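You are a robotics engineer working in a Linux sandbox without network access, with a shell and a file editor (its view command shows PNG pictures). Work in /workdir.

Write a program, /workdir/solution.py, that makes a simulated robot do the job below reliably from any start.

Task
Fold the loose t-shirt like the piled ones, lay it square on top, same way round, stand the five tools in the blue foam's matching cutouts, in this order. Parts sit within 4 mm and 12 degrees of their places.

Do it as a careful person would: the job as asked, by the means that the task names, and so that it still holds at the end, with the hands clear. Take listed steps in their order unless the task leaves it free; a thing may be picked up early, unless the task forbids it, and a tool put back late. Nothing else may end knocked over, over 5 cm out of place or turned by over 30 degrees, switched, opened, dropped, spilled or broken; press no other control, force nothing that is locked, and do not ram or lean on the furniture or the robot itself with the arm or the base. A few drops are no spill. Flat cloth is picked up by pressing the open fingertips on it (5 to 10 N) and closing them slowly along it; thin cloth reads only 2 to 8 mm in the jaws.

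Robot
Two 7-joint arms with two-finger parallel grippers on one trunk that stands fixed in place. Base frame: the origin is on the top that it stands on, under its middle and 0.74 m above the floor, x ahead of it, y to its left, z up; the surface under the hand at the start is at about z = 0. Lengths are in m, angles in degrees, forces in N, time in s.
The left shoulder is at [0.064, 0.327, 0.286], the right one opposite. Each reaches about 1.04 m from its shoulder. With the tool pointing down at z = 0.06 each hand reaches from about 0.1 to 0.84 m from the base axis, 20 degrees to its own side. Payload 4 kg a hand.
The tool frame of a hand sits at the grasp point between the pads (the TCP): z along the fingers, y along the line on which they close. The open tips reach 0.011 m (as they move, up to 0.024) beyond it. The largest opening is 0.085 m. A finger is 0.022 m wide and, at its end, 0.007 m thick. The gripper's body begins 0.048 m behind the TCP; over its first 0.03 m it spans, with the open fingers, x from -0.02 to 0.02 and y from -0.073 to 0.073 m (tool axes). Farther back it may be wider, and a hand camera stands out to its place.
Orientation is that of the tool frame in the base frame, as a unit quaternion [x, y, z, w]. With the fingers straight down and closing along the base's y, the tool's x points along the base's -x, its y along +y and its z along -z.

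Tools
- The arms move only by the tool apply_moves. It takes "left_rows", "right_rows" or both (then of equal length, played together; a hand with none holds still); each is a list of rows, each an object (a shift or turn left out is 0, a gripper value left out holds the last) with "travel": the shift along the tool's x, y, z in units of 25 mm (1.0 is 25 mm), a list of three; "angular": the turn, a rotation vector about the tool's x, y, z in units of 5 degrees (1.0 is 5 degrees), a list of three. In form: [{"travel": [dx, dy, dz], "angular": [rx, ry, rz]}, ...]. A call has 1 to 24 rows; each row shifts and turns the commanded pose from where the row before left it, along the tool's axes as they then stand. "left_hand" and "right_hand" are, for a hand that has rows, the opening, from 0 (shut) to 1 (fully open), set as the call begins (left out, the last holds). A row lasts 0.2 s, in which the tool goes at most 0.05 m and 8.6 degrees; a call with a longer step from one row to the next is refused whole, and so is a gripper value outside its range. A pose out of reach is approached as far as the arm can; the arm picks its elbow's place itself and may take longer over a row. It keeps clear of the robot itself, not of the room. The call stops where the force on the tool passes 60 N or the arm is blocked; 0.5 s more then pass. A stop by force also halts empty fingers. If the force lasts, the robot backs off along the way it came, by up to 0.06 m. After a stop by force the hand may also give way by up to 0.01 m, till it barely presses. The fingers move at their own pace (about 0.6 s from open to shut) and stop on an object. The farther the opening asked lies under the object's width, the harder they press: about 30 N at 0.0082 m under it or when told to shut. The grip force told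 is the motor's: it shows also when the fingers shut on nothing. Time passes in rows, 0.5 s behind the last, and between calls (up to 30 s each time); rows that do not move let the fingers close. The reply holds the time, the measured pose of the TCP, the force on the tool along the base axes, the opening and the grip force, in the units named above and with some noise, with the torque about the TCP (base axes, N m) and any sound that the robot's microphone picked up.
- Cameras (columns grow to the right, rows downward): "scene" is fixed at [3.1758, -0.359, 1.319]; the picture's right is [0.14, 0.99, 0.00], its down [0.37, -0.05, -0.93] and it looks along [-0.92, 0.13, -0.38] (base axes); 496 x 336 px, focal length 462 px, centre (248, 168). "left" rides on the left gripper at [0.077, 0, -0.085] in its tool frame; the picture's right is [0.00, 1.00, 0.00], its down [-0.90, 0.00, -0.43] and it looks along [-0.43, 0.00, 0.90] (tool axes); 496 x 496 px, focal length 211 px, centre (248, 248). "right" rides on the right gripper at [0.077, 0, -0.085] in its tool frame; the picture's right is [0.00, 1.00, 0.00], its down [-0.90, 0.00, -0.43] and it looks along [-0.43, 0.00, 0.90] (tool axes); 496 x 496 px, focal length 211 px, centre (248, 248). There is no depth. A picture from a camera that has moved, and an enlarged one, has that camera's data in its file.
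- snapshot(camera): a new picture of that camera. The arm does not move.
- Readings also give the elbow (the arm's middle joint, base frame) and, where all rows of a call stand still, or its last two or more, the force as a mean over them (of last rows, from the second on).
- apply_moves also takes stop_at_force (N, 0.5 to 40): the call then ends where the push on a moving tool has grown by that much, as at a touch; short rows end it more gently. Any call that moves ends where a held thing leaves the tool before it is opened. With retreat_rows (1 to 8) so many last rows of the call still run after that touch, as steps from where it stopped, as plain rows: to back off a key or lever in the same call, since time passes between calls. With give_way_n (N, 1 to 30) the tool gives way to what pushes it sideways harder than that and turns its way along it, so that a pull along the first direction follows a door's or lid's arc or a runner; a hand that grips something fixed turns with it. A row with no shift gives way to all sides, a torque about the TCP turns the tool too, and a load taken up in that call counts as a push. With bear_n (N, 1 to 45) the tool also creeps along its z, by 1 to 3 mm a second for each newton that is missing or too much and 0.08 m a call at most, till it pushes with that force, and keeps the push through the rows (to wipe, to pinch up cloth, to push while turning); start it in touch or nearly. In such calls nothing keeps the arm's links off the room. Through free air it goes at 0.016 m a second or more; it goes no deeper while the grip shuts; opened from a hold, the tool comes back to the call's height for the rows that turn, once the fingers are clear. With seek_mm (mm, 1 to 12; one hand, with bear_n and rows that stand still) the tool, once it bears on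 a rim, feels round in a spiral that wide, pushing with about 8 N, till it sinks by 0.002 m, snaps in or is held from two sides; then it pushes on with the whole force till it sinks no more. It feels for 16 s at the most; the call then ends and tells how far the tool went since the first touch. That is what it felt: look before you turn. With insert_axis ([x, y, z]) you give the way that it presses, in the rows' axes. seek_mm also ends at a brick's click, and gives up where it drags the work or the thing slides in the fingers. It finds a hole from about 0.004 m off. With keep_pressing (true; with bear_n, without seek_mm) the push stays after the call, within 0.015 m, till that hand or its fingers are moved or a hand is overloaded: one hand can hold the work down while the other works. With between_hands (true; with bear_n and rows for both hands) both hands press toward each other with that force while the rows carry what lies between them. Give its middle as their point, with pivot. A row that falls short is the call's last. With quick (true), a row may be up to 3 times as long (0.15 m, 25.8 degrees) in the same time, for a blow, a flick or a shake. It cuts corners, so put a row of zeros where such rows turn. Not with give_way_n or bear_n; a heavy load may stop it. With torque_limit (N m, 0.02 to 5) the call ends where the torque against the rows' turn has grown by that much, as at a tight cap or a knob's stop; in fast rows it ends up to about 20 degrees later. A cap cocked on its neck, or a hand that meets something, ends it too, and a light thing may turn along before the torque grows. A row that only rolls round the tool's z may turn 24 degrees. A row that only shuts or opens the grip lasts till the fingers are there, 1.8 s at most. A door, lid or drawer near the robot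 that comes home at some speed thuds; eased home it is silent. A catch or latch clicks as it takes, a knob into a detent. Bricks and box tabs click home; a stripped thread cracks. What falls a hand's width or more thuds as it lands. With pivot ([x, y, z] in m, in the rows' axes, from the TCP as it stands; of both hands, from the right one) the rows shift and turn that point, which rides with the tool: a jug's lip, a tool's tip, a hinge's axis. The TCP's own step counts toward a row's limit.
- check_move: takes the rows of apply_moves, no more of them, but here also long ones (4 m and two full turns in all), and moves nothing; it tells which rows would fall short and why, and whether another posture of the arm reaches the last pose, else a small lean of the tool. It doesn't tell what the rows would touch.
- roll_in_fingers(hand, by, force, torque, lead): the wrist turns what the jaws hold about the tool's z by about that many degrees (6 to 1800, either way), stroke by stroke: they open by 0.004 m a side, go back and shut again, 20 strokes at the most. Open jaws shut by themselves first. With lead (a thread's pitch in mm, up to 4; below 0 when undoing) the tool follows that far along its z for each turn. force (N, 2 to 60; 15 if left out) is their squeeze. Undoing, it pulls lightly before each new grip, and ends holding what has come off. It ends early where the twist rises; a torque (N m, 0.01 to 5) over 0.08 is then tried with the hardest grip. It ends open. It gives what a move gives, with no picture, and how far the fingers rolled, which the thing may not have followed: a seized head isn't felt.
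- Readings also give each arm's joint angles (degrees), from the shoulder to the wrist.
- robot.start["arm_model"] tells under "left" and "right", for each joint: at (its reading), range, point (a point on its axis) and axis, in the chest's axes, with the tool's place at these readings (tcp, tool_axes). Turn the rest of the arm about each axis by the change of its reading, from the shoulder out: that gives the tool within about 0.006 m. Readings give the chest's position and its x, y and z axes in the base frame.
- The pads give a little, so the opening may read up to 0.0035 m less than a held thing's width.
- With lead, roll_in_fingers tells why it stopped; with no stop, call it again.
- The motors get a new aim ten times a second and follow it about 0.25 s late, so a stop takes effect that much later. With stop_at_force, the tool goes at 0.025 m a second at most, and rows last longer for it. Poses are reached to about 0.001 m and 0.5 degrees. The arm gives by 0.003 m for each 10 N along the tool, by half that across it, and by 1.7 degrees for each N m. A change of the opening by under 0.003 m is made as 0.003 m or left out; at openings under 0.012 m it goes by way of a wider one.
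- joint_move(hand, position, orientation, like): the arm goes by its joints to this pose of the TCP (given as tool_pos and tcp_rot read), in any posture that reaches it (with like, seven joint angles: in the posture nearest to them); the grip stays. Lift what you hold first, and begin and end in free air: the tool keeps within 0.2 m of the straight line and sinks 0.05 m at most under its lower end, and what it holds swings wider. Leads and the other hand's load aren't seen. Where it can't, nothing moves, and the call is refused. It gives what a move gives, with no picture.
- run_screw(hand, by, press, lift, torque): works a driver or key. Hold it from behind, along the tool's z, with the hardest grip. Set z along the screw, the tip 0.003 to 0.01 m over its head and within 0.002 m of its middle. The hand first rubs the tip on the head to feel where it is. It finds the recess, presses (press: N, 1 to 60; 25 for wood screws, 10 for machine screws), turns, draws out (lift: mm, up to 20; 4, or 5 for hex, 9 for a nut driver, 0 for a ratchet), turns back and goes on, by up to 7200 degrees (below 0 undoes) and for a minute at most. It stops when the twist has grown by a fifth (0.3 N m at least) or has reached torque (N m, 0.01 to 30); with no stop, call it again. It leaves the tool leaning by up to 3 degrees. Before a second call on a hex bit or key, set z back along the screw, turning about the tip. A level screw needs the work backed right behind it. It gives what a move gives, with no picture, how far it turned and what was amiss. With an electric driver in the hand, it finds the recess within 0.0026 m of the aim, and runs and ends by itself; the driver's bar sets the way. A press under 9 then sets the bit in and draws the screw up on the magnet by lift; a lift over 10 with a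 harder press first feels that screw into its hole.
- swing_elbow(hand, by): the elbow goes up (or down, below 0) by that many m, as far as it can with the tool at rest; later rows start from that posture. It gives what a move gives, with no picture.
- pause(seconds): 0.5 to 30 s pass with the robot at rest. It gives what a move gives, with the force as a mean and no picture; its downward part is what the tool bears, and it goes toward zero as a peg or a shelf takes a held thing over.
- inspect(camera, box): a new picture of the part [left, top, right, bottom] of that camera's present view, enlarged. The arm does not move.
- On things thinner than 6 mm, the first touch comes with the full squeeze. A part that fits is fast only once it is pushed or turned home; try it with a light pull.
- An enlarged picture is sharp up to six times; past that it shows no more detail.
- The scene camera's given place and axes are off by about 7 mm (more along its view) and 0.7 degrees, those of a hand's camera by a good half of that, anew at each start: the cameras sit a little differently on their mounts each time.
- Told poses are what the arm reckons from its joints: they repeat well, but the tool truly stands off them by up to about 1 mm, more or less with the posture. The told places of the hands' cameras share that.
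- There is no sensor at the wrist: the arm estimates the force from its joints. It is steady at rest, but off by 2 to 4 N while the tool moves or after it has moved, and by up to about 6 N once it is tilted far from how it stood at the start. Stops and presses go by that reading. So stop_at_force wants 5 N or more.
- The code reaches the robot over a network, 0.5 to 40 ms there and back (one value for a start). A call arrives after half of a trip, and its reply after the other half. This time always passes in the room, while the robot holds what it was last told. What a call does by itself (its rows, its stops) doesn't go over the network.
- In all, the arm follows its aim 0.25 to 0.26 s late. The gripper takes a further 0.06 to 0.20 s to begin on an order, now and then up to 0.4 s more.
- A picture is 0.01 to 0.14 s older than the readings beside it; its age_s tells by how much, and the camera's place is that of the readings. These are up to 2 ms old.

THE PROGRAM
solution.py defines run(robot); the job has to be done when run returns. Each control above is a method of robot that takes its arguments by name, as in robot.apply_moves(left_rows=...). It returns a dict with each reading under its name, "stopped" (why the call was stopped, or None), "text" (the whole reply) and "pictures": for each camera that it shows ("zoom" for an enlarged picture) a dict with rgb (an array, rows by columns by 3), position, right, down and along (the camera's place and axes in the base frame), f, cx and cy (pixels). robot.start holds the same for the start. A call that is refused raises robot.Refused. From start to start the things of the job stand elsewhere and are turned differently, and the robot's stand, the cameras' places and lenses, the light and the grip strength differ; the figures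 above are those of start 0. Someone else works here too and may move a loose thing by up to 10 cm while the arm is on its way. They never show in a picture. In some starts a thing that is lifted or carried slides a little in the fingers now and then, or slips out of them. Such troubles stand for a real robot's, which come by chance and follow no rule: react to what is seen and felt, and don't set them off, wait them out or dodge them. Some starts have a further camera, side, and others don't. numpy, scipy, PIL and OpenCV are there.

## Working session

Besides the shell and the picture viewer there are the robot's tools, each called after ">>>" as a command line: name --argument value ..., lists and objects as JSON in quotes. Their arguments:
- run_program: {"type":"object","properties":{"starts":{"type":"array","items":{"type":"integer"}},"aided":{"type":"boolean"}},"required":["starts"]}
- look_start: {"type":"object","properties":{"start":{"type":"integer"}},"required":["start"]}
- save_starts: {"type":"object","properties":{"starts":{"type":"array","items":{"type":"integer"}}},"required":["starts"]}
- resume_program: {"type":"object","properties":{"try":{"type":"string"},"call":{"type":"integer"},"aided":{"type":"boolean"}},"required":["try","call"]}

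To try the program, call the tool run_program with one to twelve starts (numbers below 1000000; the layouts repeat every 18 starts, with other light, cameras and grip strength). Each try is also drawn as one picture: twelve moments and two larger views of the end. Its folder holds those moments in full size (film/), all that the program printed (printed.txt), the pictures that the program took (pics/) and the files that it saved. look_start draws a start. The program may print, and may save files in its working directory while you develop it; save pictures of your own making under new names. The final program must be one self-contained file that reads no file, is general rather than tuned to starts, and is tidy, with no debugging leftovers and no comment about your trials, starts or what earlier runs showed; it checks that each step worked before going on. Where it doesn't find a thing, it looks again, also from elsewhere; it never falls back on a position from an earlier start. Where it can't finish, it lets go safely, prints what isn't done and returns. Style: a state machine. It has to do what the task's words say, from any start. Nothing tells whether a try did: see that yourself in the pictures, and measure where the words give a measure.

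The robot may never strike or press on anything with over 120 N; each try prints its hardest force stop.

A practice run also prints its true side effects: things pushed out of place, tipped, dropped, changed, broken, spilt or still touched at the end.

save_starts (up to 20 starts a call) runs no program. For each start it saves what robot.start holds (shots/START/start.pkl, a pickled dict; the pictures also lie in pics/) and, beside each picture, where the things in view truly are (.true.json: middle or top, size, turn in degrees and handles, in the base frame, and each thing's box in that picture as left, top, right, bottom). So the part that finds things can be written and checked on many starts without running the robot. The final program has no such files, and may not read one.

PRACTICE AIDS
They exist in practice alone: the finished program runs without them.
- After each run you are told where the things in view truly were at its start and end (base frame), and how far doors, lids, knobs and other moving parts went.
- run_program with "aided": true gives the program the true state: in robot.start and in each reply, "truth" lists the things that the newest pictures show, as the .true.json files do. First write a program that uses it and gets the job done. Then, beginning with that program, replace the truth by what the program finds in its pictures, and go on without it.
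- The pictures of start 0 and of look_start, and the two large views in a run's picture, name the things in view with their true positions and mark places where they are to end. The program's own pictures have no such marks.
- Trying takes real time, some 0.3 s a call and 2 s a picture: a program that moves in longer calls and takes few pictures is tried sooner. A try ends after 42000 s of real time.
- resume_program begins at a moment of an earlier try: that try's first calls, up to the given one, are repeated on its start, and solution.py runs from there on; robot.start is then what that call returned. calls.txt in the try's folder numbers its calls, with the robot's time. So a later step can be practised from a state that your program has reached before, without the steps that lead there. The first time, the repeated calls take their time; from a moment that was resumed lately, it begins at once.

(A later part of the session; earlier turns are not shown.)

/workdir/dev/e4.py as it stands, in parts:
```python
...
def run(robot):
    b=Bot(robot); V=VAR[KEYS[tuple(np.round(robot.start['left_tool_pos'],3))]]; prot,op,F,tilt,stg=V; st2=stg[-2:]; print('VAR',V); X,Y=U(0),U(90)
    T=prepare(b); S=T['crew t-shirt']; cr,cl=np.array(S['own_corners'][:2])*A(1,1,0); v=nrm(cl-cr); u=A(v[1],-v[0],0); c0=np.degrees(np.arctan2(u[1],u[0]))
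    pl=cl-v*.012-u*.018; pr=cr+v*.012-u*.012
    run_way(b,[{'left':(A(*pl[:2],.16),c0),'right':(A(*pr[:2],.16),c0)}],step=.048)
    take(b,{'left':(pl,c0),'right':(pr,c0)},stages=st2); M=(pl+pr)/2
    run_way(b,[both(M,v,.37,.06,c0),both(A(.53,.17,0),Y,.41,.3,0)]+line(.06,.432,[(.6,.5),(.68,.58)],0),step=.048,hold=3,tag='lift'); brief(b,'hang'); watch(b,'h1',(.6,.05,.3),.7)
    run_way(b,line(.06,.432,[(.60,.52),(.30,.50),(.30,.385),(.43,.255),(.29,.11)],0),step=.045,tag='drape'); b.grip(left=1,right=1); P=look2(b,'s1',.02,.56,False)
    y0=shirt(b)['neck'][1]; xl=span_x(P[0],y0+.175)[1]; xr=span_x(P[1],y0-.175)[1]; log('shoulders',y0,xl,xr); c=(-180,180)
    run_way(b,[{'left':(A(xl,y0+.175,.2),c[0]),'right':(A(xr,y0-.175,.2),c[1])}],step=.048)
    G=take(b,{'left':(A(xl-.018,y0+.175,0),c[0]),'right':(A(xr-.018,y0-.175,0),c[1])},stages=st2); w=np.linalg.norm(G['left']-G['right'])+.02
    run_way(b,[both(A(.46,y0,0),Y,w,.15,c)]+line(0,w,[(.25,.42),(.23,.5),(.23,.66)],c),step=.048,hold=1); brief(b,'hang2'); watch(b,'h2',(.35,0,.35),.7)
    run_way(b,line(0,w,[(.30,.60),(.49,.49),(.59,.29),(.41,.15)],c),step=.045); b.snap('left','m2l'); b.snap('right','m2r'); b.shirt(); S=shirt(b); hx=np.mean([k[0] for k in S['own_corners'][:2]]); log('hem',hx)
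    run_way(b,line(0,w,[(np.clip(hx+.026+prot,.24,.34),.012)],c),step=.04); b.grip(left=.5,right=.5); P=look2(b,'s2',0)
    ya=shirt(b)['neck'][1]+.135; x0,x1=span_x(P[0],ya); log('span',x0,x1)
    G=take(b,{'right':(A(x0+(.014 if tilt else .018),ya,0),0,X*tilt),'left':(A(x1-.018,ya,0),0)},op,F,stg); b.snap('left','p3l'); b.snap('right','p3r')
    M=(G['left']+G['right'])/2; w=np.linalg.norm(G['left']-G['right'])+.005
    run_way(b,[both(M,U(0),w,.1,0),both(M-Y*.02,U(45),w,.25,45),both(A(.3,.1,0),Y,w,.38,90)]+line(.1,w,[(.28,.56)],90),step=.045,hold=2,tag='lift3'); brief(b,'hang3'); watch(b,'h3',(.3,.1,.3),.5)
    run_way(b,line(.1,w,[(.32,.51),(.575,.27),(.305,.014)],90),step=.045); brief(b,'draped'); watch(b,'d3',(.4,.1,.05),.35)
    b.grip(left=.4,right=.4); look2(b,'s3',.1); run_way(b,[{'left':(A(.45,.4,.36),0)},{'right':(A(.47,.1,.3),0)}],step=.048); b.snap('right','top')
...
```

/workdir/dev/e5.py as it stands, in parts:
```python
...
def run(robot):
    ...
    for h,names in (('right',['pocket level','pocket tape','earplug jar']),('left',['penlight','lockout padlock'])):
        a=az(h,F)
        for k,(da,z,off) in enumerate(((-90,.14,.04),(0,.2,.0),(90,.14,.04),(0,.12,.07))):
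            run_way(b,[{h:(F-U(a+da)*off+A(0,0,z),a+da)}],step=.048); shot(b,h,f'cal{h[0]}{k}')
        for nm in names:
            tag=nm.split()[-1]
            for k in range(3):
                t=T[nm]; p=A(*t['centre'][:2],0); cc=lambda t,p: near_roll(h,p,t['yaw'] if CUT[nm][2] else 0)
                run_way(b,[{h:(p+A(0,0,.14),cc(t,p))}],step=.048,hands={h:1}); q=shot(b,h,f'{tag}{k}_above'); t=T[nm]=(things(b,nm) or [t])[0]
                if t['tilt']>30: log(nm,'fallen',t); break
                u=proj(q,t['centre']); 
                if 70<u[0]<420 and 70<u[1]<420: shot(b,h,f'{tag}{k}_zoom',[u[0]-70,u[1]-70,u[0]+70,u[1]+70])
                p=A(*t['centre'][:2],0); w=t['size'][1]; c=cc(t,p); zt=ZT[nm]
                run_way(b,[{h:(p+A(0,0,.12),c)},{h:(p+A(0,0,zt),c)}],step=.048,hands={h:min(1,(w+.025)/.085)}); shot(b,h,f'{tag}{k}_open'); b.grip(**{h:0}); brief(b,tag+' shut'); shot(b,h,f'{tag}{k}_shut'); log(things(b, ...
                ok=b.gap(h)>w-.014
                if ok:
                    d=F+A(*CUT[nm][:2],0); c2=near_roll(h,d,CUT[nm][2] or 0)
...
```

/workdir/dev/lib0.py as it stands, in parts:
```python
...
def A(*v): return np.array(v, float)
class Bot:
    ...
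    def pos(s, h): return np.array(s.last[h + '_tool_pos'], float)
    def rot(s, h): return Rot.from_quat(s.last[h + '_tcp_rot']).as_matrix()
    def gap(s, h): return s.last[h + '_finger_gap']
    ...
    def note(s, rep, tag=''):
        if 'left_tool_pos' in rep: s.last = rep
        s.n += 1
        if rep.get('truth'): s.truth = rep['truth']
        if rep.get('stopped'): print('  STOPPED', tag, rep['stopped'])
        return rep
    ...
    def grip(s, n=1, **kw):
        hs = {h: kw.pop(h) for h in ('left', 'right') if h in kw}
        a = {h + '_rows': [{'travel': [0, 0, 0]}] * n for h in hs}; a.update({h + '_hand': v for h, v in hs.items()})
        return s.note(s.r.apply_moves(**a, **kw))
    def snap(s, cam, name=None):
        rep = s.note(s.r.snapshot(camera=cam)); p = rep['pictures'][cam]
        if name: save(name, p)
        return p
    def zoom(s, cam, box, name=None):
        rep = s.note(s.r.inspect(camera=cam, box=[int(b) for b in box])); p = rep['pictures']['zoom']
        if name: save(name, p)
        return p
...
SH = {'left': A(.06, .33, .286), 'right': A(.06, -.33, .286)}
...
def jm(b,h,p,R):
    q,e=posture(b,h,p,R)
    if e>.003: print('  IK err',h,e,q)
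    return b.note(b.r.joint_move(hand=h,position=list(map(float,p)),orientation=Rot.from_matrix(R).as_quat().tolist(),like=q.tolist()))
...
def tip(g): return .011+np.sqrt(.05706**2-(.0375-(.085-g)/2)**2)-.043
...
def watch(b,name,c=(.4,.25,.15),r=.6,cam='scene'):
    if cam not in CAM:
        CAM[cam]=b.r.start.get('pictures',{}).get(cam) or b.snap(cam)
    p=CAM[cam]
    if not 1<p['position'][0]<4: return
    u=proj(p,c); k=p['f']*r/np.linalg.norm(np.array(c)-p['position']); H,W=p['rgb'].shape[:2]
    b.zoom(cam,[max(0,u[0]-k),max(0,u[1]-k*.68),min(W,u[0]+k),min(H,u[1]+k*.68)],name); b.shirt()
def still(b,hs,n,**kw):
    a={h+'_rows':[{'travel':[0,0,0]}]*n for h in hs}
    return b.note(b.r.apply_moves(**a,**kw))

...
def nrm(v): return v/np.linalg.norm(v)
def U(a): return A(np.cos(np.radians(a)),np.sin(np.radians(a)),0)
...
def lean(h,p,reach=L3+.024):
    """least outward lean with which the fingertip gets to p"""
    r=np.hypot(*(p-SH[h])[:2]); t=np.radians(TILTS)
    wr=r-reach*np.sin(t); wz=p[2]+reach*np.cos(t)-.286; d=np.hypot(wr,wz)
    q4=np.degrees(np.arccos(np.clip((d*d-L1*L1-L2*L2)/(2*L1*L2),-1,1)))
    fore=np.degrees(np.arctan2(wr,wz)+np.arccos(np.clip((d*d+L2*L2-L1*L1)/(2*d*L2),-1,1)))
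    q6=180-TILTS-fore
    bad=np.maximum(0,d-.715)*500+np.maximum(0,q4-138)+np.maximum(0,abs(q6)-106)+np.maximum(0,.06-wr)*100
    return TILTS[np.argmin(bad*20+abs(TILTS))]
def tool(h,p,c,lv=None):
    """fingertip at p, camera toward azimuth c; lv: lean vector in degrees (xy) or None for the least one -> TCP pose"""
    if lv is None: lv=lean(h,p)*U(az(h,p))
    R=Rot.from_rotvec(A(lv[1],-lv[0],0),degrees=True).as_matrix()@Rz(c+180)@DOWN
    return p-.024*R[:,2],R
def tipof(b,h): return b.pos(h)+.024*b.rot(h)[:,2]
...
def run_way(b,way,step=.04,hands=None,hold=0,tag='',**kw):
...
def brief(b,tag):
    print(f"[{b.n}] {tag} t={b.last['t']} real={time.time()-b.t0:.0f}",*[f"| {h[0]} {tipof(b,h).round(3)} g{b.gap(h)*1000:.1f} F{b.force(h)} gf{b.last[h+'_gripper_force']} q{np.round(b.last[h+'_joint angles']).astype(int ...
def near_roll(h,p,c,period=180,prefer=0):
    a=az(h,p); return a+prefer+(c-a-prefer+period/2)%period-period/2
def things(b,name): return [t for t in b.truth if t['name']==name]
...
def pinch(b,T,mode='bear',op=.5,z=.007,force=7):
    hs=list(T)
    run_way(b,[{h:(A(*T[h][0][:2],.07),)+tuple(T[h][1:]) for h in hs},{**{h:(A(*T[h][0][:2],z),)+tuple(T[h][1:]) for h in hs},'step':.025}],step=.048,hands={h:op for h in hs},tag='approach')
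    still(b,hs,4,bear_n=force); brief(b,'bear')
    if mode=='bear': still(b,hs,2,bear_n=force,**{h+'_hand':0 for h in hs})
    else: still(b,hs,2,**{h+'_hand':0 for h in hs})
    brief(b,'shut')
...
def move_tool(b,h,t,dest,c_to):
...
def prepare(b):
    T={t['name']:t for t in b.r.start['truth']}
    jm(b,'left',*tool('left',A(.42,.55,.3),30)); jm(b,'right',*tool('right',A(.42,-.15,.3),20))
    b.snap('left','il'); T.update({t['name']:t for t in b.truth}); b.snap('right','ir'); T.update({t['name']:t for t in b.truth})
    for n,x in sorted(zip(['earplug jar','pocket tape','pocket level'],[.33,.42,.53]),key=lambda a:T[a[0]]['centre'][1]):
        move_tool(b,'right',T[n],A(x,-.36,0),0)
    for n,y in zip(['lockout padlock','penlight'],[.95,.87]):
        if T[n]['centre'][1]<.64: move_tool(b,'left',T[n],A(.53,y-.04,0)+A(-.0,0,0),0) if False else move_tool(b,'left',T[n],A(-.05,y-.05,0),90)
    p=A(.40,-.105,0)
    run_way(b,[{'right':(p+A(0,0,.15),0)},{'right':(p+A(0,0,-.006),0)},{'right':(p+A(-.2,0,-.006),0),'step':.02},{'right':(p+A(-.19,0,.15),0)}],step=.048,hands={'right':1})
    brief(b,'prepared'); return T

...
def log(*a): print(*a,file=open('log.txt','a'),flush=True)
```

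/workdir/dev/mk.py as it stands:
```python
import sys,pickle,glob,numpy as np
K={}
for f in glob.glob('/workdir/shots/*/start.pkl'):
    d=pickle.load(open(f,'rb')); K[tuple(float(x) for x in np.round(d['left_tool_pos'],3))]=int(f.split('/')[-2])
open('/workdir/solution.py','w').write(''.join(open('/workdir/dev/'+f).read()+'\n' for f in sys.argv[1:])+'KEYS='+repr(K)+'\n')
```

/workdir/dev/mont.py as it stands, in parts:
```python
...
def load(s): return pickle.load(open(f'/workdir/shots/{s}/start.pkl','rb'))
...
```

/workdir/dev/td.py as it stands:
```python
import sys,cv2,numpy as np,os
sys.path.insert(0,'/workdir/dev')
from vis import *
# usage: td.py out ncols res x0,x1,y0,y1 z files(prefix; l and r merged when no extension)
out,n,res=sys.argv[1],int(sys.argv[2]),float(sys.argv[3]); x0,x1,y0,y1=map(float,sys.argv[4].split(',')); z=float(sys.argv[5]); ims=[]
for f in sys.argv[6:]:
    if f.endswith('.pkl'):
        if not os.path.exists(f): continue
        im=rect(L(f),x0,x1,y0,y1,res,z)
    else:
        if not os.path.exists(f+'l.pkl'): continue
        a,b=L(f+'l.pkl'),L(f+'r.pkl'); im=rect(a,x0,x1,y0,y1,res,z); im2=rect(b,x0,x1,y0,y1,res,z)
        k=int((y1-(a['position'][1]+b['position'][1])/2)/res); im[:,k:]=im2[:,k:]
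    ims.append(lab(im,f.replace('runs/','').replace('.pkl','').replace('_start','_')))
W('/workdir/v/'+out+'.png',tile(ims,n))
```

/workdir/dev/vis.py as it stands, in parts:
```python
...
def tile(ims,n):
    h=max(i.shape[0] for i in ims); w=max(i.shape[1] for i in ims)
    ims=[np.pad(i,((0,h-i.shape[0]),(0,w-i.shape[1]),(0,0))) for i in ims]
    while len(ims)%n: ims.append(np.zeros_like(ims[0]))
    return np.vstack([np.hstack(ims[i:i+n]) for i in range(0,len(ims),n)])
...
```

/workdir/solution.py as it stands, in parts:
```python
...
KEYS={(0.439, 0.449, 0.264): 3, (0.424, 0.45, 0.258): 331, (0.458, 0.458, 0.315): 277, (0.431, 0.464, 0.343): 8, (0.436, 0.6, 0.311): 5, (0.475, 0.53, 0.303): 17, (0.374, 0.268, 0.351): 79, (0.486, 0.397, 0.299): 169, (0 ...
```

View /workdir/start0/pics/000_scene.png

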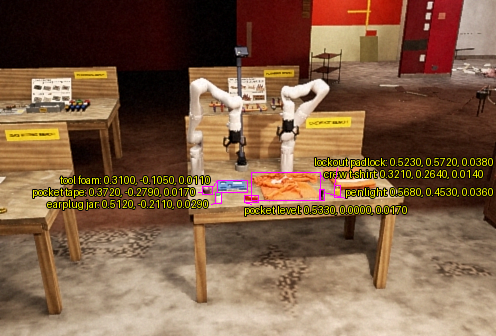

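```bash
cd /workdir; python3 dev/td.py a 2 0.0015 -0.1,0.7,-0.45,1.05 0.0 runs/011_start0/sv runs/011_start3/sv; ls runs/010_start0 runs/009_start0; cat runs/011_start0/svl.json | head -c 3000
```

```text
runs/009_start0:
calls.txt
d3.pkl
d3.png
film
film.png
h2.pkl
h2.png
h3.pkl
h3.png
il.pkl
il.png
ir.pkl
ir.png
log.txt
m2l.pkl
m2l.png
m2r.pkl
m2r.png
p3l.pkl
p3l.png
p3r.pkl
p3r.png
pics
printed.txt
s1l.pkl
s1l.png
s1r.pkl
s1r.png
s2l.pkl
s2l.png
s2r.pkl
s2r.png
s3l.pkl
s3l.png
s3r.pkl
s3r.png
solution.py
w1.pkl
w1.png
w2.pkl
w2.png
w3.pkl
w3.png

runs/010_start0:
calls.txt
d3.pkl
d3.png
film
film.png
h1.pkl
h1.png
h2.pkl
h2.png
h3.pkl
h3.png
il.pkl
il.png
ir.pkl
ir.png
log.txt
m2l.pkl
m2l.png
m2r.pkl
m2r.png
p3l.pkl
p3l.png
p3r.pkl
p3r.png
pics
printed.txt
s1l.pkl
s1l.png
s1r.pkl
s1r.png
s2l.pkl
s2l.png
s2r.pkl
s2r.png
s3l.pkl
s3l.png
s3r.pkl
s3r.png
solution.py
top.pkl
top.png
w1.pkl
w1.png
w2.pkl
w2.png
w3.pkl
w3.png
{"truth": [{"name": "crew t-shirt", "centre": [0.321, 0.264, 0.014], "corners": [[0.201, 0.527, 0.009], [0.205, 0.045, 0.006], [0.555, 0.094, 0.021], [0.534, 0.462, 0.002]], "top_z": 0.057, "own_corners": [[0.545, 0.089, 0.002], [0.534, 0.462, 0.002], [0.201, 0.527, 0.009], [0.228, 0.046, 0.002]], "lies_open": 0.43, "neck": [0.18, 0.267, 0.002]}, {"name": "earplug jar", "centre": [0.512, -0.211, 0.029], "size": [0.044, 0.044, 0.057], "yaw": -73.0, "tilt": 0, "foot_top_z": [0.0, 0.057]}, {"name": "pocket tape", "centre": [0.372, -0.279, 0.017], "size": [0.06, 0.05, 0.034], "yaw": -153.0, "tilt": 0, "foot_top_z": [0.0, 0.034]}, {"name": "pocket level", "centre": [0.533, 0.0, 0.017], "size": [0.09, 0.018, 0.034], "yaw": -116.0, "tilt": 0, "foot_top_z": [0.0, 0.034]}, {"name": "lockout padlock", "centre": [0.523, 0.572, 0.038], "size": [0.038, 0.022, 0.076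], "yaw": -47.0, "tilt": 0, "foot_top_z": [0.0, 0.076]}, {"name": "penlight", "centre": [0.568, 0.453, 0.036], "size": [0.031, 0.031, 0.072], "yaw": -56.0, "tilt": 0, "foot_top_z": [0.0, 0.072]}, {"name": "tool foam", "centre": [0.31, -0.105, 0.011], "size": [0.19, 0.144, 0.022], "yaw": 90.0, "tilt": 0, "foot_top_z": [0.0, 0.022]}, {"name": "folded crew t-shirt", "centre": [0.273, 0.726, 0.029], "size": [0.286, 0.372, 0.02], "yaw": 94.0, "tilt": 0, "foot_top_z": [0.02, 0.039]}, {"name": "folded crew t-shirt", "centre": [0.269, 0.729, 0.009], "size": [0.286, 0.372, 0.02], "yaw": 92.0, "tilt": 0, "foot_top_z": [-0.004, 0.022]}], "pos": [0.4201, 0.5501, 0.3542], "rot": [[0.9999820001799984, 5.999940000599995e-06, 0.0059999400005999945], [-5.999940000599995e-06, -0.9999980000199999, 0.001999980000199998], [0.0059999400005999945, -0.001999980000199998, -0.9999800001999981]], "gap": 0.0853}
```

View /workdir/v/a.png

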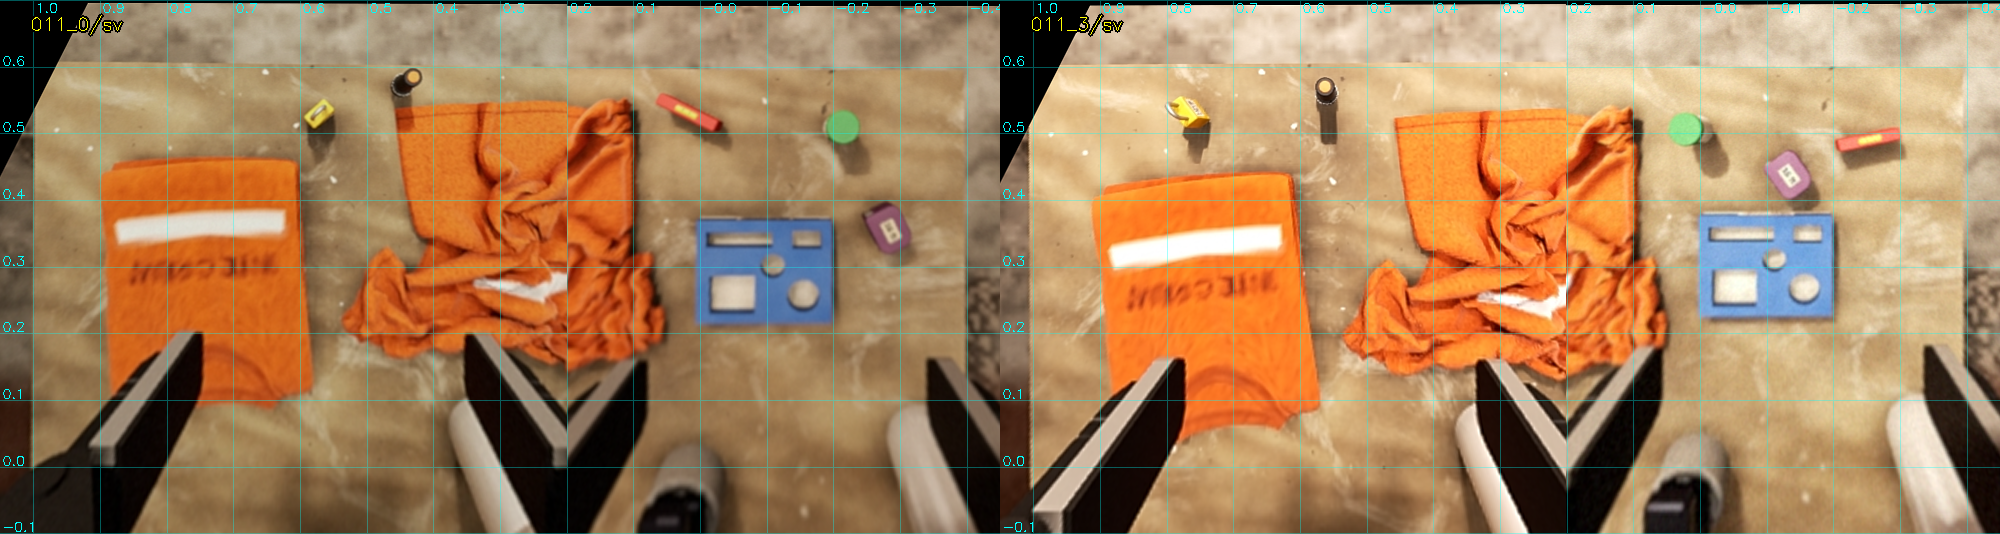

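```bash
cd /workdir; python3 dev/td.py b 3 0.0015 0.1,0.7,-0.45,0.5 0.0 runs/009_start0/s1 runs/009_start0/s2 runs/009_start0/s3 runs/009_start1/s1 runs/009_start1/s2 runs/009_start1/s3 runs/010_start0/s1 runs/010_start0/s2 runs/010_start0/s3
```

```text
(no output)
```

View /workdir/v/b.png

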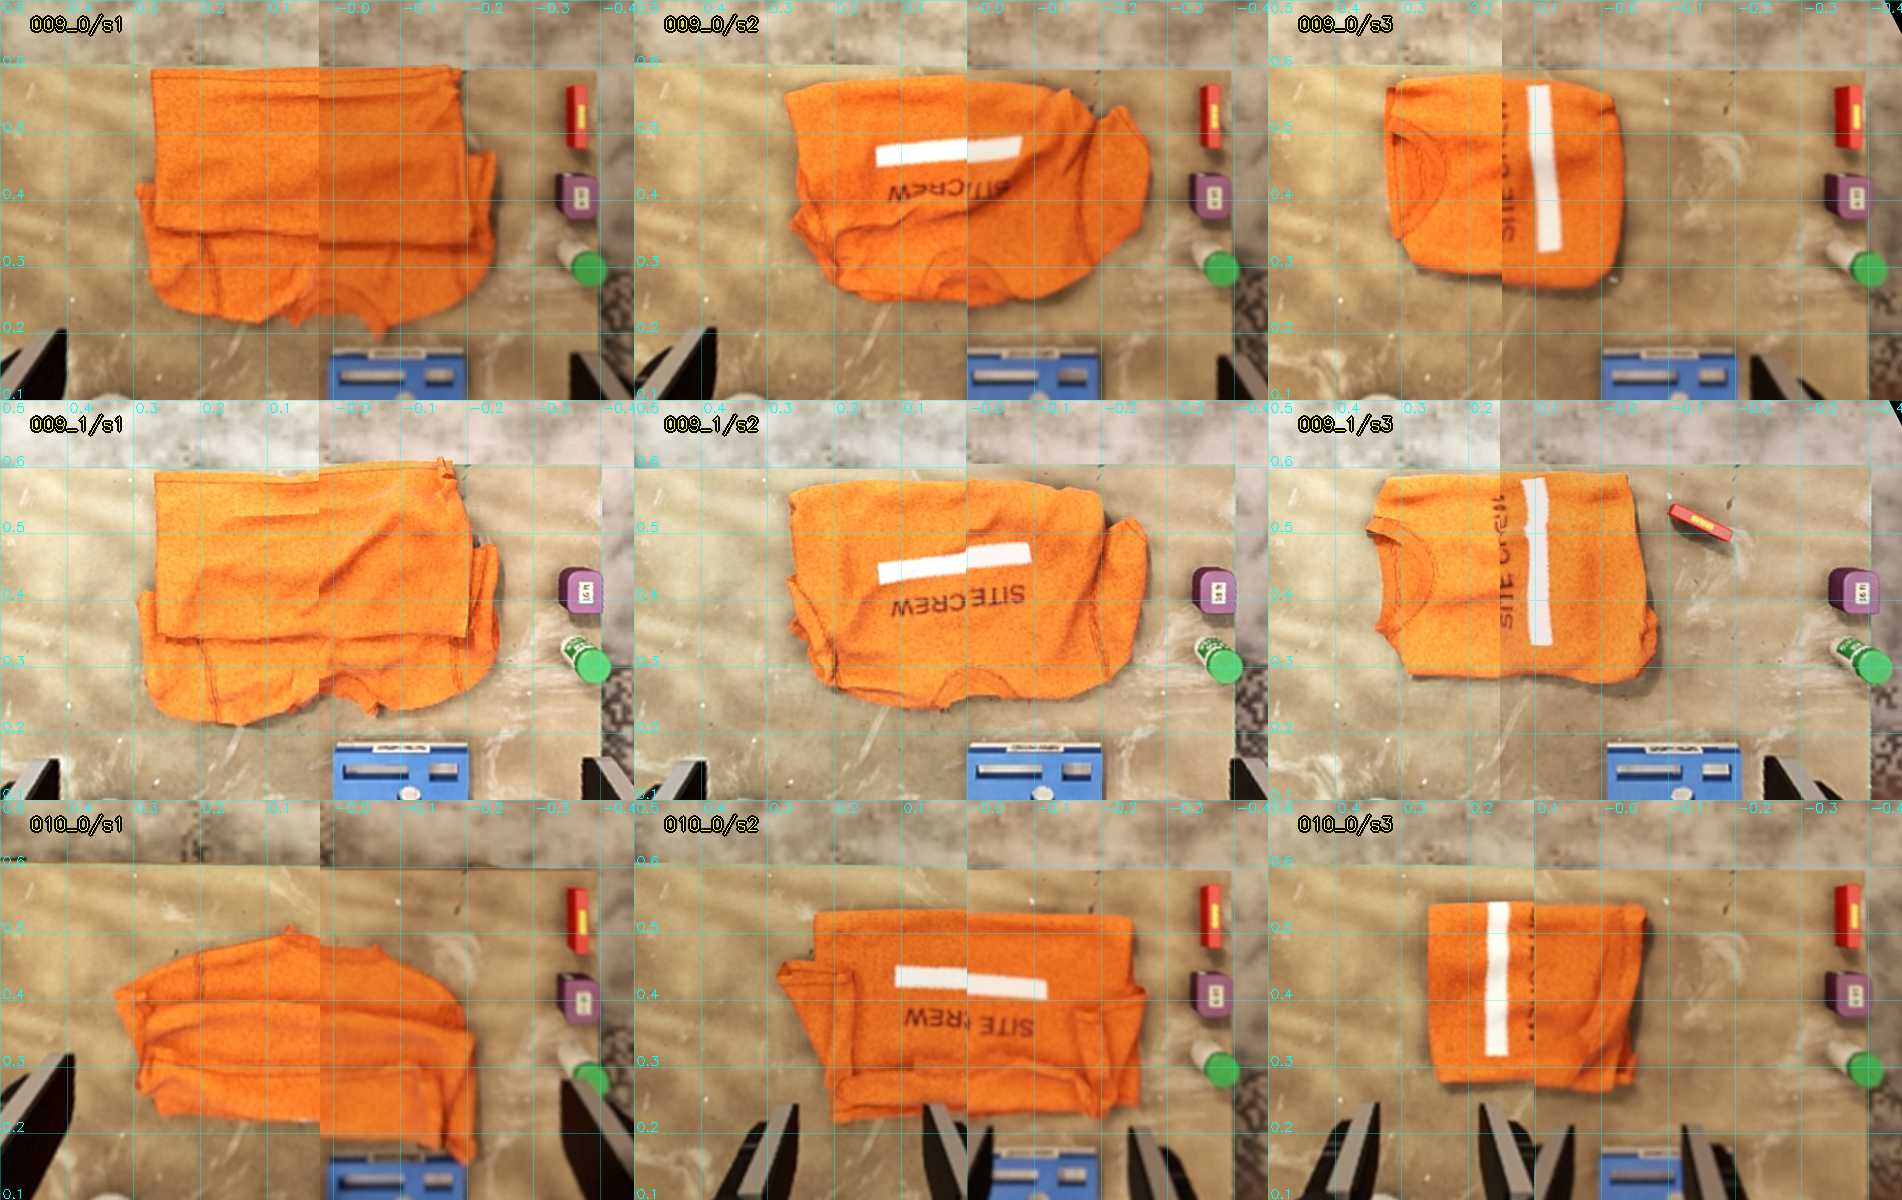

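```bash
cd /workdir; grep -h -A0 -E "before|tip|step" runs/011_start0/log.txt | cut -c1-170 | tail -32; python3 - <<'E'
import json,glob
for n in range(18):
    T={}
    for f in glob.glob(f'/workdir/shots/{n}/pics/*.true.json'):
        for t in json.load(open(f))['things']:
            k=t['name']+('' if 'folded' not in t['name'] else str(t['centre'][2]>.02))
            T[k]=t
    p=T.get('folded crew t-shirtTrue'); s=T.get('crew t-shirt')
    print(n,p and (p['centre'][:2],p['yaw']),s and s['own_corners'][:2],[(k[:3]+k.split()[-1][:3],T[k]['centre'][:2]) for k in('lockout padlock','penlight') if k in T])
E
```

```text
before rear single -.11 [([0.273, 0.726, 0.029], 94.0), ([0.269, 0.729, 0.009], 92.0)]
  tip [0.0847 0.6127 0.0055] [-0.9 -0.4 -0.7]
  step [([0.273, 0.726, 0.029], 94.0), ([0.269, 0.729, 0.009], 92.0)]
  tip [0.1097 0.613  0.0058] [-1.4 -1.2  0.5]
  step [([0.285, 0.731, 0.029], 96.0), ([0.272, 0.731, 0.009], 92.0)]
  tip [0.1339 0.6141 0.0055] [-2.1 -1.2 -0.5]
  step [([0.303, 0.741, 0.029], 99.0), ([0.291, 0.736, 0.009], 95.0)]
before rear two +.08 [([0.303, 0.741, 0.029], 99.0), ([0.291, 0.736, 0.009], 95.0)]
  tip [ 0.0975  0.7987 -0.007 ] [ 0.5 -1.  -1.5]
  step [([0.303, 0.741, 0.029], 99.0), ([0.291, 0.736, 0.009], 95.0)]
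  tip [ 0.1216  0.8019 -0.0067] [-1.8 -0.8 -1.5]
  step [([0.326, 0.74, 0.029], 98.0), ([0.313, 0.737, 0.009], 94.0)]
  tip [ 0.1457  0.8038 -0.0066] [-2.2 -1.4 -0.3]
  step [([0.35, 0.74, 0.029], 97.0), ([0.337, 0.737, 0.009], 93.0)]
before side single [([0.35, 0.74, 0.029], 97.0), ([0.337, 0.737, 0.009], 93.0)]
  tip [0.494  0.5941 0.0044] [ 0.4 -1.4 -0.8]
  step [([0.35, 0.74, 0.029], 97.0), ([0.337, 0.737, 0.009], 93.0)]
  tip [0.4936 0.6112 0.0046] [-0.2 -1.  -0.8]
  step [([0.346, 0.747, 0.029], 99.0), ([0.334, 0.742, 0.009], 95.0)]
  tip [0.4917 0.6295 0.0047] [ 0.4 -2.6 -0.9]
  step [([0.34, 0.757, 0.029], 102.0), ([0.328, 0.752, 0.009], 98.0)]
before far two [([0.34, 0.757, 0.029], 102.0), ([0.328, 0.752, 0.009], 98.0)]
  tip [ 0.5034  0.7767 -0.0051] [ 3.4  0.5 -0.2]
  step [([0.307, 0.755, 0.029], 101.0), ([0.3, 0.75, 0.009], 98.0)]
  tip [ 0.4706  0.7723 -0.0042] [4.5 0.1 2.7]
  step [([0.274, 0.752, 0.029], 101.0), ([0.268, 0.746, 0.009], 98.0)]
  tip [ 0.4367  0.7673 -0.0034] [3.9 0.4 3.3]
  step [([0.24, 0.748, 0.029], 100.0), ([0.234, 0.742, 0.009], 97.0)]
0 None [[0.545, 0.089, 0.002], [0.534, 0.462, 0.002]] [('locpad', [0.523, 0.572]), ('penpen', [0.568, 0.453])]
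1 ([0.184, 0.75], 107.0) [[0.511, 0.074, 0.002], [0.508, 0.447, 0.002]] [('locpad', [0.52, 0.694]), ('penpen', [0.449, 0.565])]
2 None [[0.576, 0.086, 0.002], [0.536, 0.457, 0.002]] [('locpad', [0.531, 0.742]), ('penpen', [0.559, 0.681])]
3 ([0.252, 0.723], 97.0) [[0.529, 0.09, 0.002], [0.519, 0.462, 0.002]] [('locpad', [0.526, 0.75]), ('penpen', [0.553, 0.56])]
4 ([0.25, 0.735], 78.0) [[0.556, 0.059, 0.002], [0.55, 0.432, 0.002]] [('locpad', [0.549, 0.55]), ('penpen', [0.516, 0.757])]
5 ([0.194, 0.744], 90.0) [[0.545, 0.089, 0.002], [0.534, 0.462, 0.002]] [('locpad', [0.512, 0.694]), ('penpen', [0.485, 0.744])]
6 ([0.254, 0.752], 85.0) [[0.533, 0.091, 0.002], [0.529, 0.464, 0.002]] [('locpad', [0.527, 0.767]), ('penpen', [0.503, 0.633])]
7 None [[0.525, 0.089, 0.002], [0.504, 0.461, 0.002]] [('locpad', [0.491, 0.652]), ('penpen', [0.526, 0.58])]
8 None [[0.524, 0.075, 0.002], [0.509, 0.447, 0.002]] [('locpad', [0.536, 0.744]), ('penpen', [0.535, 0.644])]
9 None [[0.583, 0.068, 0.002], [0.564, 0.44, 0.002]] [('locpad', [0.437, 0.489]), ('penpen', [0.566, 0.612])]
10 ([0.253, 0.724], 94.0) [[0.545, 0.089, 0.002], [0.534, 0.462, 0.002]] [('locpad', [0.515, 0.567]), ('penpen', [0.533, 0.641])]
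11 ([0.301, 0.759], 96.0) [[0.554, 0.094, 0.002], [0.548, 0.467, 0.002]] [('locpad', [0.549, 0.599]), ('penpen', [0.548, 0.783])]
12 ([0.237, 0.742], 95.0) [[0.545, 0.089, 0.002], [0.534, 0.462, 0.002]] [('locpad', [0.538, 0.781]), ('penpen', [0.541, 0.595])]
13 None [[0.545, 0.089, 0.002], [0.534, 0.462, 0.002]] [('locpad', [0.478, 0.505]), ('penpen', [0.552, 0.534])]
14 ([0.275, 0.765], 101.0) [[0.578, 0.09, 0.002], [0.552, 0.461, 0.002]] [('locpad', [0.547, 0.753]), ('penpen', [0.574, 0.635])]
15 None [[0.545, 0.089, 0.002], [0.534, 0.462, 0.002]] [('locpad', [0.56, 0.813]), ('penpen', [0.461, 0.478])]
16 ([0.284, 0.709], 90.0) [[0.584, 0.09, 0.002], [0.554, 0.461, 0.002]] [('locpad', [0.528, 0.726]), ('penpen', [0.546, 0.612])]
17 ([0.237, 0.734], 91.0) [[0.545, 0.089, 0.002], [0.534, 0.462, 0.002]] [('locpad', [0.463, 0.497]), ('penpen', [0.547, 0.591])]
```

```bash
cd /workdir; sed -i 's/np.maximum(0,.06-wr)\*100/np.maximum(0,.0-wr)*100/' dev/lib0.py
cat > dev/e6.py <<'E'
import json
HS=('left','right'); X,Y,Z=np.eye(3)
def both(C,v,w,z,c):
    c=c if isinstance(c,tuple) else (c,c)
    return {'left':(C+v*w/2+A(0,0,z),c[0]),'right':(C-v*w/2+A(0,0,z),c[1])}
def shot(b,h,name,box=None):
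    p=b.zoom(h,box,name) if box is not None else b.snap(h,name); json.dump({'truth':b.truth,'pos':b.pos(h).tolist(),'rot':b.rot(h).tolist(),'gap':b.gap(h)},open(name+'.json','w')); return p
def take(b,T,op=.042,F=7):
    z=.008-(.024-tip(op))
    run_way(b,[{h:(T[h][0]+A(0,0,.06),)+T[h][1:] for h in T},{**{h:(T[h][0]+A(0,0,z),)+T[h][1:] for h in T},'step':.025}],step=.048,hands={h:min(1,op/.085) for h in T},tag='approach')
    still(b,T,5,bear_n=F); brief(b,'bear')
    still(b,T,1,bear_n=F,**{h+'_hand':0 for h in T}); brief(b,'shut')
    return {h:tipof(b,h)*A(1,1,0) for h in T}
def look2(b,name,y=.1,x=.40,rise=True):
    up=[{h:(tipof(b,h)+A(0,0,.09),None) for h in HS}] if rise else []
    run_way(b,up+[{'left':(A(x,y+.16,.30),0),'right':(A(x,y-.16,.30),0)}],step=.048,tag='survey')
    P=shot(b,'left',name+'l'),shot(b,'right',name+'r'); b.shirt(); brief(b,name); return P
def line(C,w,pts,c): return [both(A(x,C,0),U(90),w,z,c) for x,z in pts]
HALF=A(.184,.143); GYR=.035
def arc(P,phi,kap,L):
    a=kap*L; ch=L*np.sinc(a/2/np.pi); d=P[...,2]+phi+a/2
    return np.stack([P[...,0]+ch*np.cos(d),P[...,1]+ch*np.sin(d),P[...,2]+a],-1)
def wrap(a): return (a+np.pi)%(2*np.pi)-np.pi
def contact(P,edge,s):
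    n=P[...,2]+edge*np.pi/2; depth=HALF[edge%2]
    return np.stack([P[...,0]-depth*np.cos(n)-s*np.sin(n),P[...,1]-depth*np.sin(n)+s*np.cos(n)],-1),n
def arc_cost(P,edge,s,phi,kap,L,tilt,ymin):
    slant=wrap(phi-edge*np.pi/2); room=HALF[1-edge%2]-.05-abs(s)
    bad=(abs(slant)>np.radians(30))|(room<0); cost=.12+L+.25*slant**2+.5*np.maximum(0,.02-room)
    for f in np.linspace(0,1,6):
        Q=arc(P,phi,kap,L*f); c,sn=abs(np.cos(Q[:,2])),abs(np.sin(Q[:,2]))
        tp,n=contact(Q,edge,s); wr=tp-(.02+.32*np.sin(np.radians(tilt)))*np.stack([np.cos(n),np.sin(n)],-1); r=np.hypot(*(wr-SH['left'][:2]).T)
        bad|=(r<.22)|(r>.70)|(wr[:,0]<-.06)|(tp[:,1]<ymin)|(np.hypot(*(tp-A(-.09,.56)).T)<.13)
        if tilt: bad|=abs(wrap(n-np.arctan2(*(wr-SH['left'][:2]).T[::-1])))>np.radians(165)
        if f:
            d=SH['left'][:2]-Q[:,:2]; lx=abs(d[:,0]*np.cos(Q[:,2])+d[:,1]*np.sin(Q[:,2])); ly=abs(-d[:,0]*np.sin(Q[:,2])+d[:,1]*np.cos(Q[:,2]))
            bad|=(np.hypot(np.maximum(0,lx-HALF[0]),np.maximum(0,ly-HALF[1]))<.08)|(Q[:,0]>.48)|(Q[:,1]>.83)|(Q[:,0]-c*HALF[0]-sn*HALF[1]<-.04)|(Q[:,1]-sn*HALF[0]-c*HALF[1]<ymin)
    return np.where(bad,np.inf,cost)
def plan_push(start,goal,slack,tilt,ymin,N=30000):
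    rng=np.random.default_rng(0); best=(np.inf,None)
    for free in range(3):
        P=np.tile(start,(N,1)); cost=np.zeros(N); arcs=[]
        for k in range(free):
            e=rng.integers(0,4,N); sl=np.radians(rng.uniform(-30,30,N)); s=rng.uniform(-1,1,N)*(HALF[1-e%2]-.05); L=rng.uniform(.03,.35,N)
            kap=(-HALF[e%2]*np.sin(sl)-s*np.cos(sl))/GYR; arcs.append((e,s,e*np.pi/2+sl,kap,L)); cost+=arc_cost(P,*arcs[-1],tilt,ymin); P=arc(P,*arcs[-1][2:])
        off=rng.uniform(-1,1,(N,3)); G=goal+off*slack; cost+=.04*(off**2).sum(1)
        d=G-P; a=wrap(d[:,2]); phi=np.arctan2(d[:,1],d[:,0])-P[:,2]-a/2; L=np.hypot(d[:,0],d[:,1])/np.sinc(a/2/np.pi); kap=a/L
        e=np.round(phi/(np.pi/2)).astype(int)%4; sl=wrap(phi-e*np.pi/2); s=-(kap*GYR+HALF[e%2]*np.sin(sl))/np.cos(sl)
        arcs.append((e,s,phi,kap,L)); cost+=arc_cost(P,*arcs[-1],tilt,ymin); i=np.argmin(cost)
        if cost[i]<best[0]: best=cost[i],[tuple(v[i] for v in a) for a in arcs]
    return best[1]
def slab(b,name):
    shot(b,'left',name); S=sorted(things(b,'folded crew t-shirt'),key=lambda t:-t['centre'][2]); log(name,[(t['centre'],t['yaw']) for t in S]); return S
def pile_pose(t,near): return A(*t['centre'][:2],near+wrap(2*(np.radians(t['yaw']-90)-near))/2)
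def push_pile(b,P,goal,slack,tilt,ymin,tag):
    for k in range(6):
        run_way(b,[{'left':(A(*tipof(b,'left')[:2],.16),None)},{'left':(A(P[0]+.03,P[1]-.02,.33),0)}],step=.048,hands={'left':1}); S=slab(b,f'{tag}{k}'); P=pile_pose(S[0],P[2])
        if (abs(P-goal)<slack*1.5).all(): break
        arcs=plan_push(P,goal,slack,tilt,ymin); log('plan',P,arcs and np.round(arcs,3).tolist())
        if not arcs: print('no push plan'); break
        e,s,phi,kap,L=arcs[0]; tp,n=contact(P,e,s); n0=np.degrees(n); mid,nm=contact(arc(P,phi,kap,L/2),e,s)
        c0=near_roll('left',A(*mid,0),np.degrees(nm),360 if tilt else 180)-np.degrees(nm)+n0
        def at(Q,back=0.,z=0.):
            tp,n=contact(Q,e,s); u=U(np.degrees(n)); t=np.radians(tilt)
            return {'left':(A(*tp,0)-u*(back+.011*np.cos(t))+Z*(z+.004+.011*np.sin(t))+.013*(u*np.sin(t)-Z*np.cos(t)),c0+np.degrees(n)-n0,u*tilt)}
        run_way(b,[at(P,.02,.12),at(P,.02,.03),{**at(P,.02),'step':.015},{**at(P),'step':.01}],step=.048,tag='push in')
        m=int(np.ceil(L/.04)); Q=arc(P,phi,kap,L)
        run_way(b,[at(arc(P,phi,kap,L*(i+1)/m)) for i in range(m)]+[at(Q,.02),{**at(Q,.02,.12),'step':.045}],step=.03,tag='push'); brief(b,'pushed'); log('expected',Q); P=Q
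    return P
def prepare(b):
    T={t['name']:t for t in b.r.start['truth']}
    jm(b,'left',*tool('left',A(.42,.55,.3),30)); jm(b,'right',*tool('right',A(.42,-.15,.3),20))
    shot(b,'left','il'); T.update({t['name']:t for t in b.truth}); shot(b,'right','ir'); T.update({t['name']:t for t in b.truth})
    for n,x in sorted(zip(['earplug jar','pocket tape','pocket level'],[.33,.42,.53]),key=lambda a:T[a[0]]['centre'][1]):
        move_tool(b,'right',T[n],A(x,-.36,0),0)
    for n,y in zip(['lockout padlock','penlight'],[.53,.60]): move_tool(b,'left',T[n],A(-.09,y,0),90)
    p=A(.40,-.105,0)
    run_way(b,[{'right':(p+A(0,0,.15),0)},{'right':(p+A(0,0,-.006),0)},{'right':(p+A(-.2,0,-.006),0),'step':.02},{'right':(p+A(-.19,0,.15),0)},{'left':(A(.25,.6,.2),30)}],step=.048,hands={'right':1})
    brief(b,'prepared'); return T
# over-drag x, half width, end lean, overshoot, hidden hem
VAR={0:(.53,.175,0,0,-.005),1:(.53,.14,0,0,.015),3:(.56,.14,25,0,-.005),4:(.56,.115,0,0,.015),7:(.50,.175,25,.015,.015),13:(.53,.14,0,.015,-.005),14:(.56,.175,0,.015,.015),43:(.50,.115,25,0,-.005),9:(.53,.155,-20,0,.005),187:(.56,.155,0,.025,.005)}
def run(robot):
    b=Bot(robot); V=VAR[KEYS[tuple(np.round(robot.start['left_tool_pos'],3))]]; xd,hw,tl,ov,hid=V; print('VAR',V)
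    T=prepare(b); home=pile_pose(T['folded crew t-shirt'],0); S=T['crew t-shirt']; cr,cl=np.array(S['own_corners'][:2])*A(1,1,0); v=nrm(cl-cr); u=A(v[1],-v[0],0); c0=np.degrees(np.arctan2(u[1],u[0]))
    pl=cl-v*.012-u*.018; pr=cr+v*.012-u*.012
    run_way(b,[{'left':(A(*pl[:2],.16),c0),'right':(A(*pr[:2],.16),c0)}],step=.048)
    take(b,{'left':(pl,c0),'right':(pr,c0)}); M=(pl+pr)/2
    run_way(b,[both(M,v,.37,.06,c0),both(A(.48,.13,0),Y,.41,.28,0),both(A(.38,.04,0),Y,.432,.48,0)]+line(.05,.432,[(.29,.725)],0),step=.048,hold=2,tag='lift'); brief(b,'hang'); watch(b,'h1',(.3,.05,.35),.7)
    run_way(b,line(.05,.432,[(.30,.68),(xd,.55),(.60,.38),(.47,.25),(.585,.125),(.51,.04)],0),step=.04,tag='drape'); b.grip(left=1,right=1); P=look2(b,'s1',.0); watch(b,'w1',(.4,0,.05),.42)
    y0=shirt(b)['neck'][1]; xl=span_x(P[0],y0+hw)[0]; xr=span_x(P[1],y0-hw)[0]; log('shoulders',y0,xl,xr); c=(-180,180)
    run_way(b,[{'left':(A(xl+.02,y0+hw,.2),c[0]),'right':(A(xr+.02,y0-hw,.2),c[1])}],step=.048)
    G=take(b,{'left':(A(xl+.018,y0+hw,0),c[0]),'right':(A(xr+.018,y0-hw,0),c[1])}); w=np.linalg.norm(G['left']-G['right'])+.012; xm=(xl+xr)/2+.018
    run_way(b,[both(A(xm+.02,y0,0),Y,w,.15,c)]+line(0,w,[(.33,.42),(.235,.70)],c),step=.048,hold=1); brief(b,'hang2'); watch(b,'h2',(.3,0,.35),.7)
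    run_way(b,line(0,w,[(.29,.645),(.49,.53),(.60,.32),(.42,.17)],c),step=.045); shot(b,'left','m2l'); shot(b,'right','m2r'); b.shirt(); S=shirt(b); hx=np.mean([k[0] for k in S['own_corners'][:2]]); log('hem',hx)
    xe=np.clip(hx-hid+.36*(hw-.117)+.022,.22,.36); ln=lambda W:{h:W[h]+(-X*tl,) for h in W} if tl else W
    run_way(b,[ln(W) for W in line(0,w,[(xe-ov,.045 if ov else .03),(xe,.012)] if ov else [(xe,.012)],c)],step=.04); watch(b,'d2',(.35,0,.05),.35); b.grip(left=.5,right=.5); P=look2(b,'s2',0); watch(b,'w2',(.4,0,.05),.42)
    ya=shirt(b)['neck'][1]-.117; x0,x1=span_x(P[1],ya); log('span',x0,x1,'hem',[k[0] for k in shirt(b)['own_corners'][:2]]); hx=np.interp(ya,*np.array(shirt(b)['own_corners'][:2]).T[1::-1])
    W=push_pile(b,home,A(.425,.49,np.radians(-86)),A(.015,.015,np.radians(6)),0,.28,'pa')
    xn=max(x0+.018,hx+.014); c=(0,175)
    run_way(b,[{'left':(A(xn+.05,ya+.1,.25),c[0]),'right':(A(x1-.018,ya,.2),c[1])}],step=.048)
    G=take(b,{'left':(A(xn,ya,0),c[0]),'right':(A(x1-.018,ya,0),c[1])},.06,10); shot(b,'left','p3l'); shot(b,'right','p3r')
    M=(G['left']+G['right'])/2; w=np.linalg.norm(G['left']-G['right'])+.005; th=np.degrees(W[2]); d=U(th); n=U(th+90); C=A(*W[:2],0)+d*(.176-.018-w/2)
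    cc=lambda a:(c[0]+a,c[1]+a); on=lambda a,z:both(C+n*a,-d,w,z,cc(th))
    run_way(b,[both(M,-X,w,.1,c),both(M+Y*.04,U(135),w,.27,cc(-45)),both(A(.36,.05,0),-d,w,.45,cc(th)),both(A(.3,.19,0),-d,w,.615,cc(th))],step=.045,tag='lift3'); brief(b,'lift3')
    run_way(b,[on(-.14,.615)],step=.043,hold=2); brief(b,'hang3'); watch(b,'h3',(.3,.45,.3),.5)
    run_way(b,[on(-.10,.565),on(.168,.325),on(-.115,.054)],step=.04); brief(b,'draped'); watch(b,'d3',(.4,.47,.05),.35)
    b.grip(left=.4,right=.4); run_way(b,[{h:(tipof(b,h)+A(0,0,.1),None) for h in HS},{'right':(A(.42,-.05,.25),30)}],step=.048); watch(b,'w3',(.4,.47,.05),.3)
    push_pile(b,W,home,A(.012,.012,np.radians(6)),25,.1,'pb'); watch(b,'w4',(.25,.74,.05),.3)
def dry(f):
    global shirt,span_x,slab,push_pile
    shirt=lambda b: {'own_corners':[[.24,-.21,0],[.24,.27,0]],'neck':[.255,0,0]}
    span_x=lambda p,y:(.235,.57) if abs(y+.117)<1e-6 else (.32,.6)
    global pile_pose
    pp=pile_pose; last=[None]; orig=push_pile
    def slab_(b,name):
        import inspect; P=inspect.currentframe().f_back.f_locals['P']; return [{'centre':[P[0],P[1],.03],'yaw':np.degrees(P[2])+90}]
    slab=slab_
E
python3 dev/mk.py lib0.py e6.py; rm -f /tmp/dry/log.txt; time python3 dev/fake.py 1 2>&1 | cut -c1-260; grep -E "plan|expected" /tmp/dry/log.txt
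```

```text
VAR (0.53, 0.14, 0, 0, 0.015)
plan [0.18   0.757  0.2618] [[3.0, 0.119, 4.847, -3.913, 0.147], [0.0, 0.092, 0.379, -4.385, 0.266]]
expected [ 0.1957  0.6127 -0.3142]
plan [ 0.1957  0.6127 -0.3142] [[0.0, 0.084, 0.403, -4.273, 0.273]]
expected [ 0.4226  0.4902 -1.4809]
plan [ 0.4226  0.4902 -1.4809] [[0.0, -0.088, -0.199, 3.501, 0.059], [2.0, -0.052, 2.767, 3.312, 0.439]]
expected [ 0.4222  0.4313 -1.2744]
plan [ 0.4222  0.4313 -1.2744] [[2.0, -0.05, 2.749, 3.334, 0.444]]
expected [0.1793 0.7548 0.2059]
real	0m5.768s
user	0m5.745s
sys	0m0.136s
```

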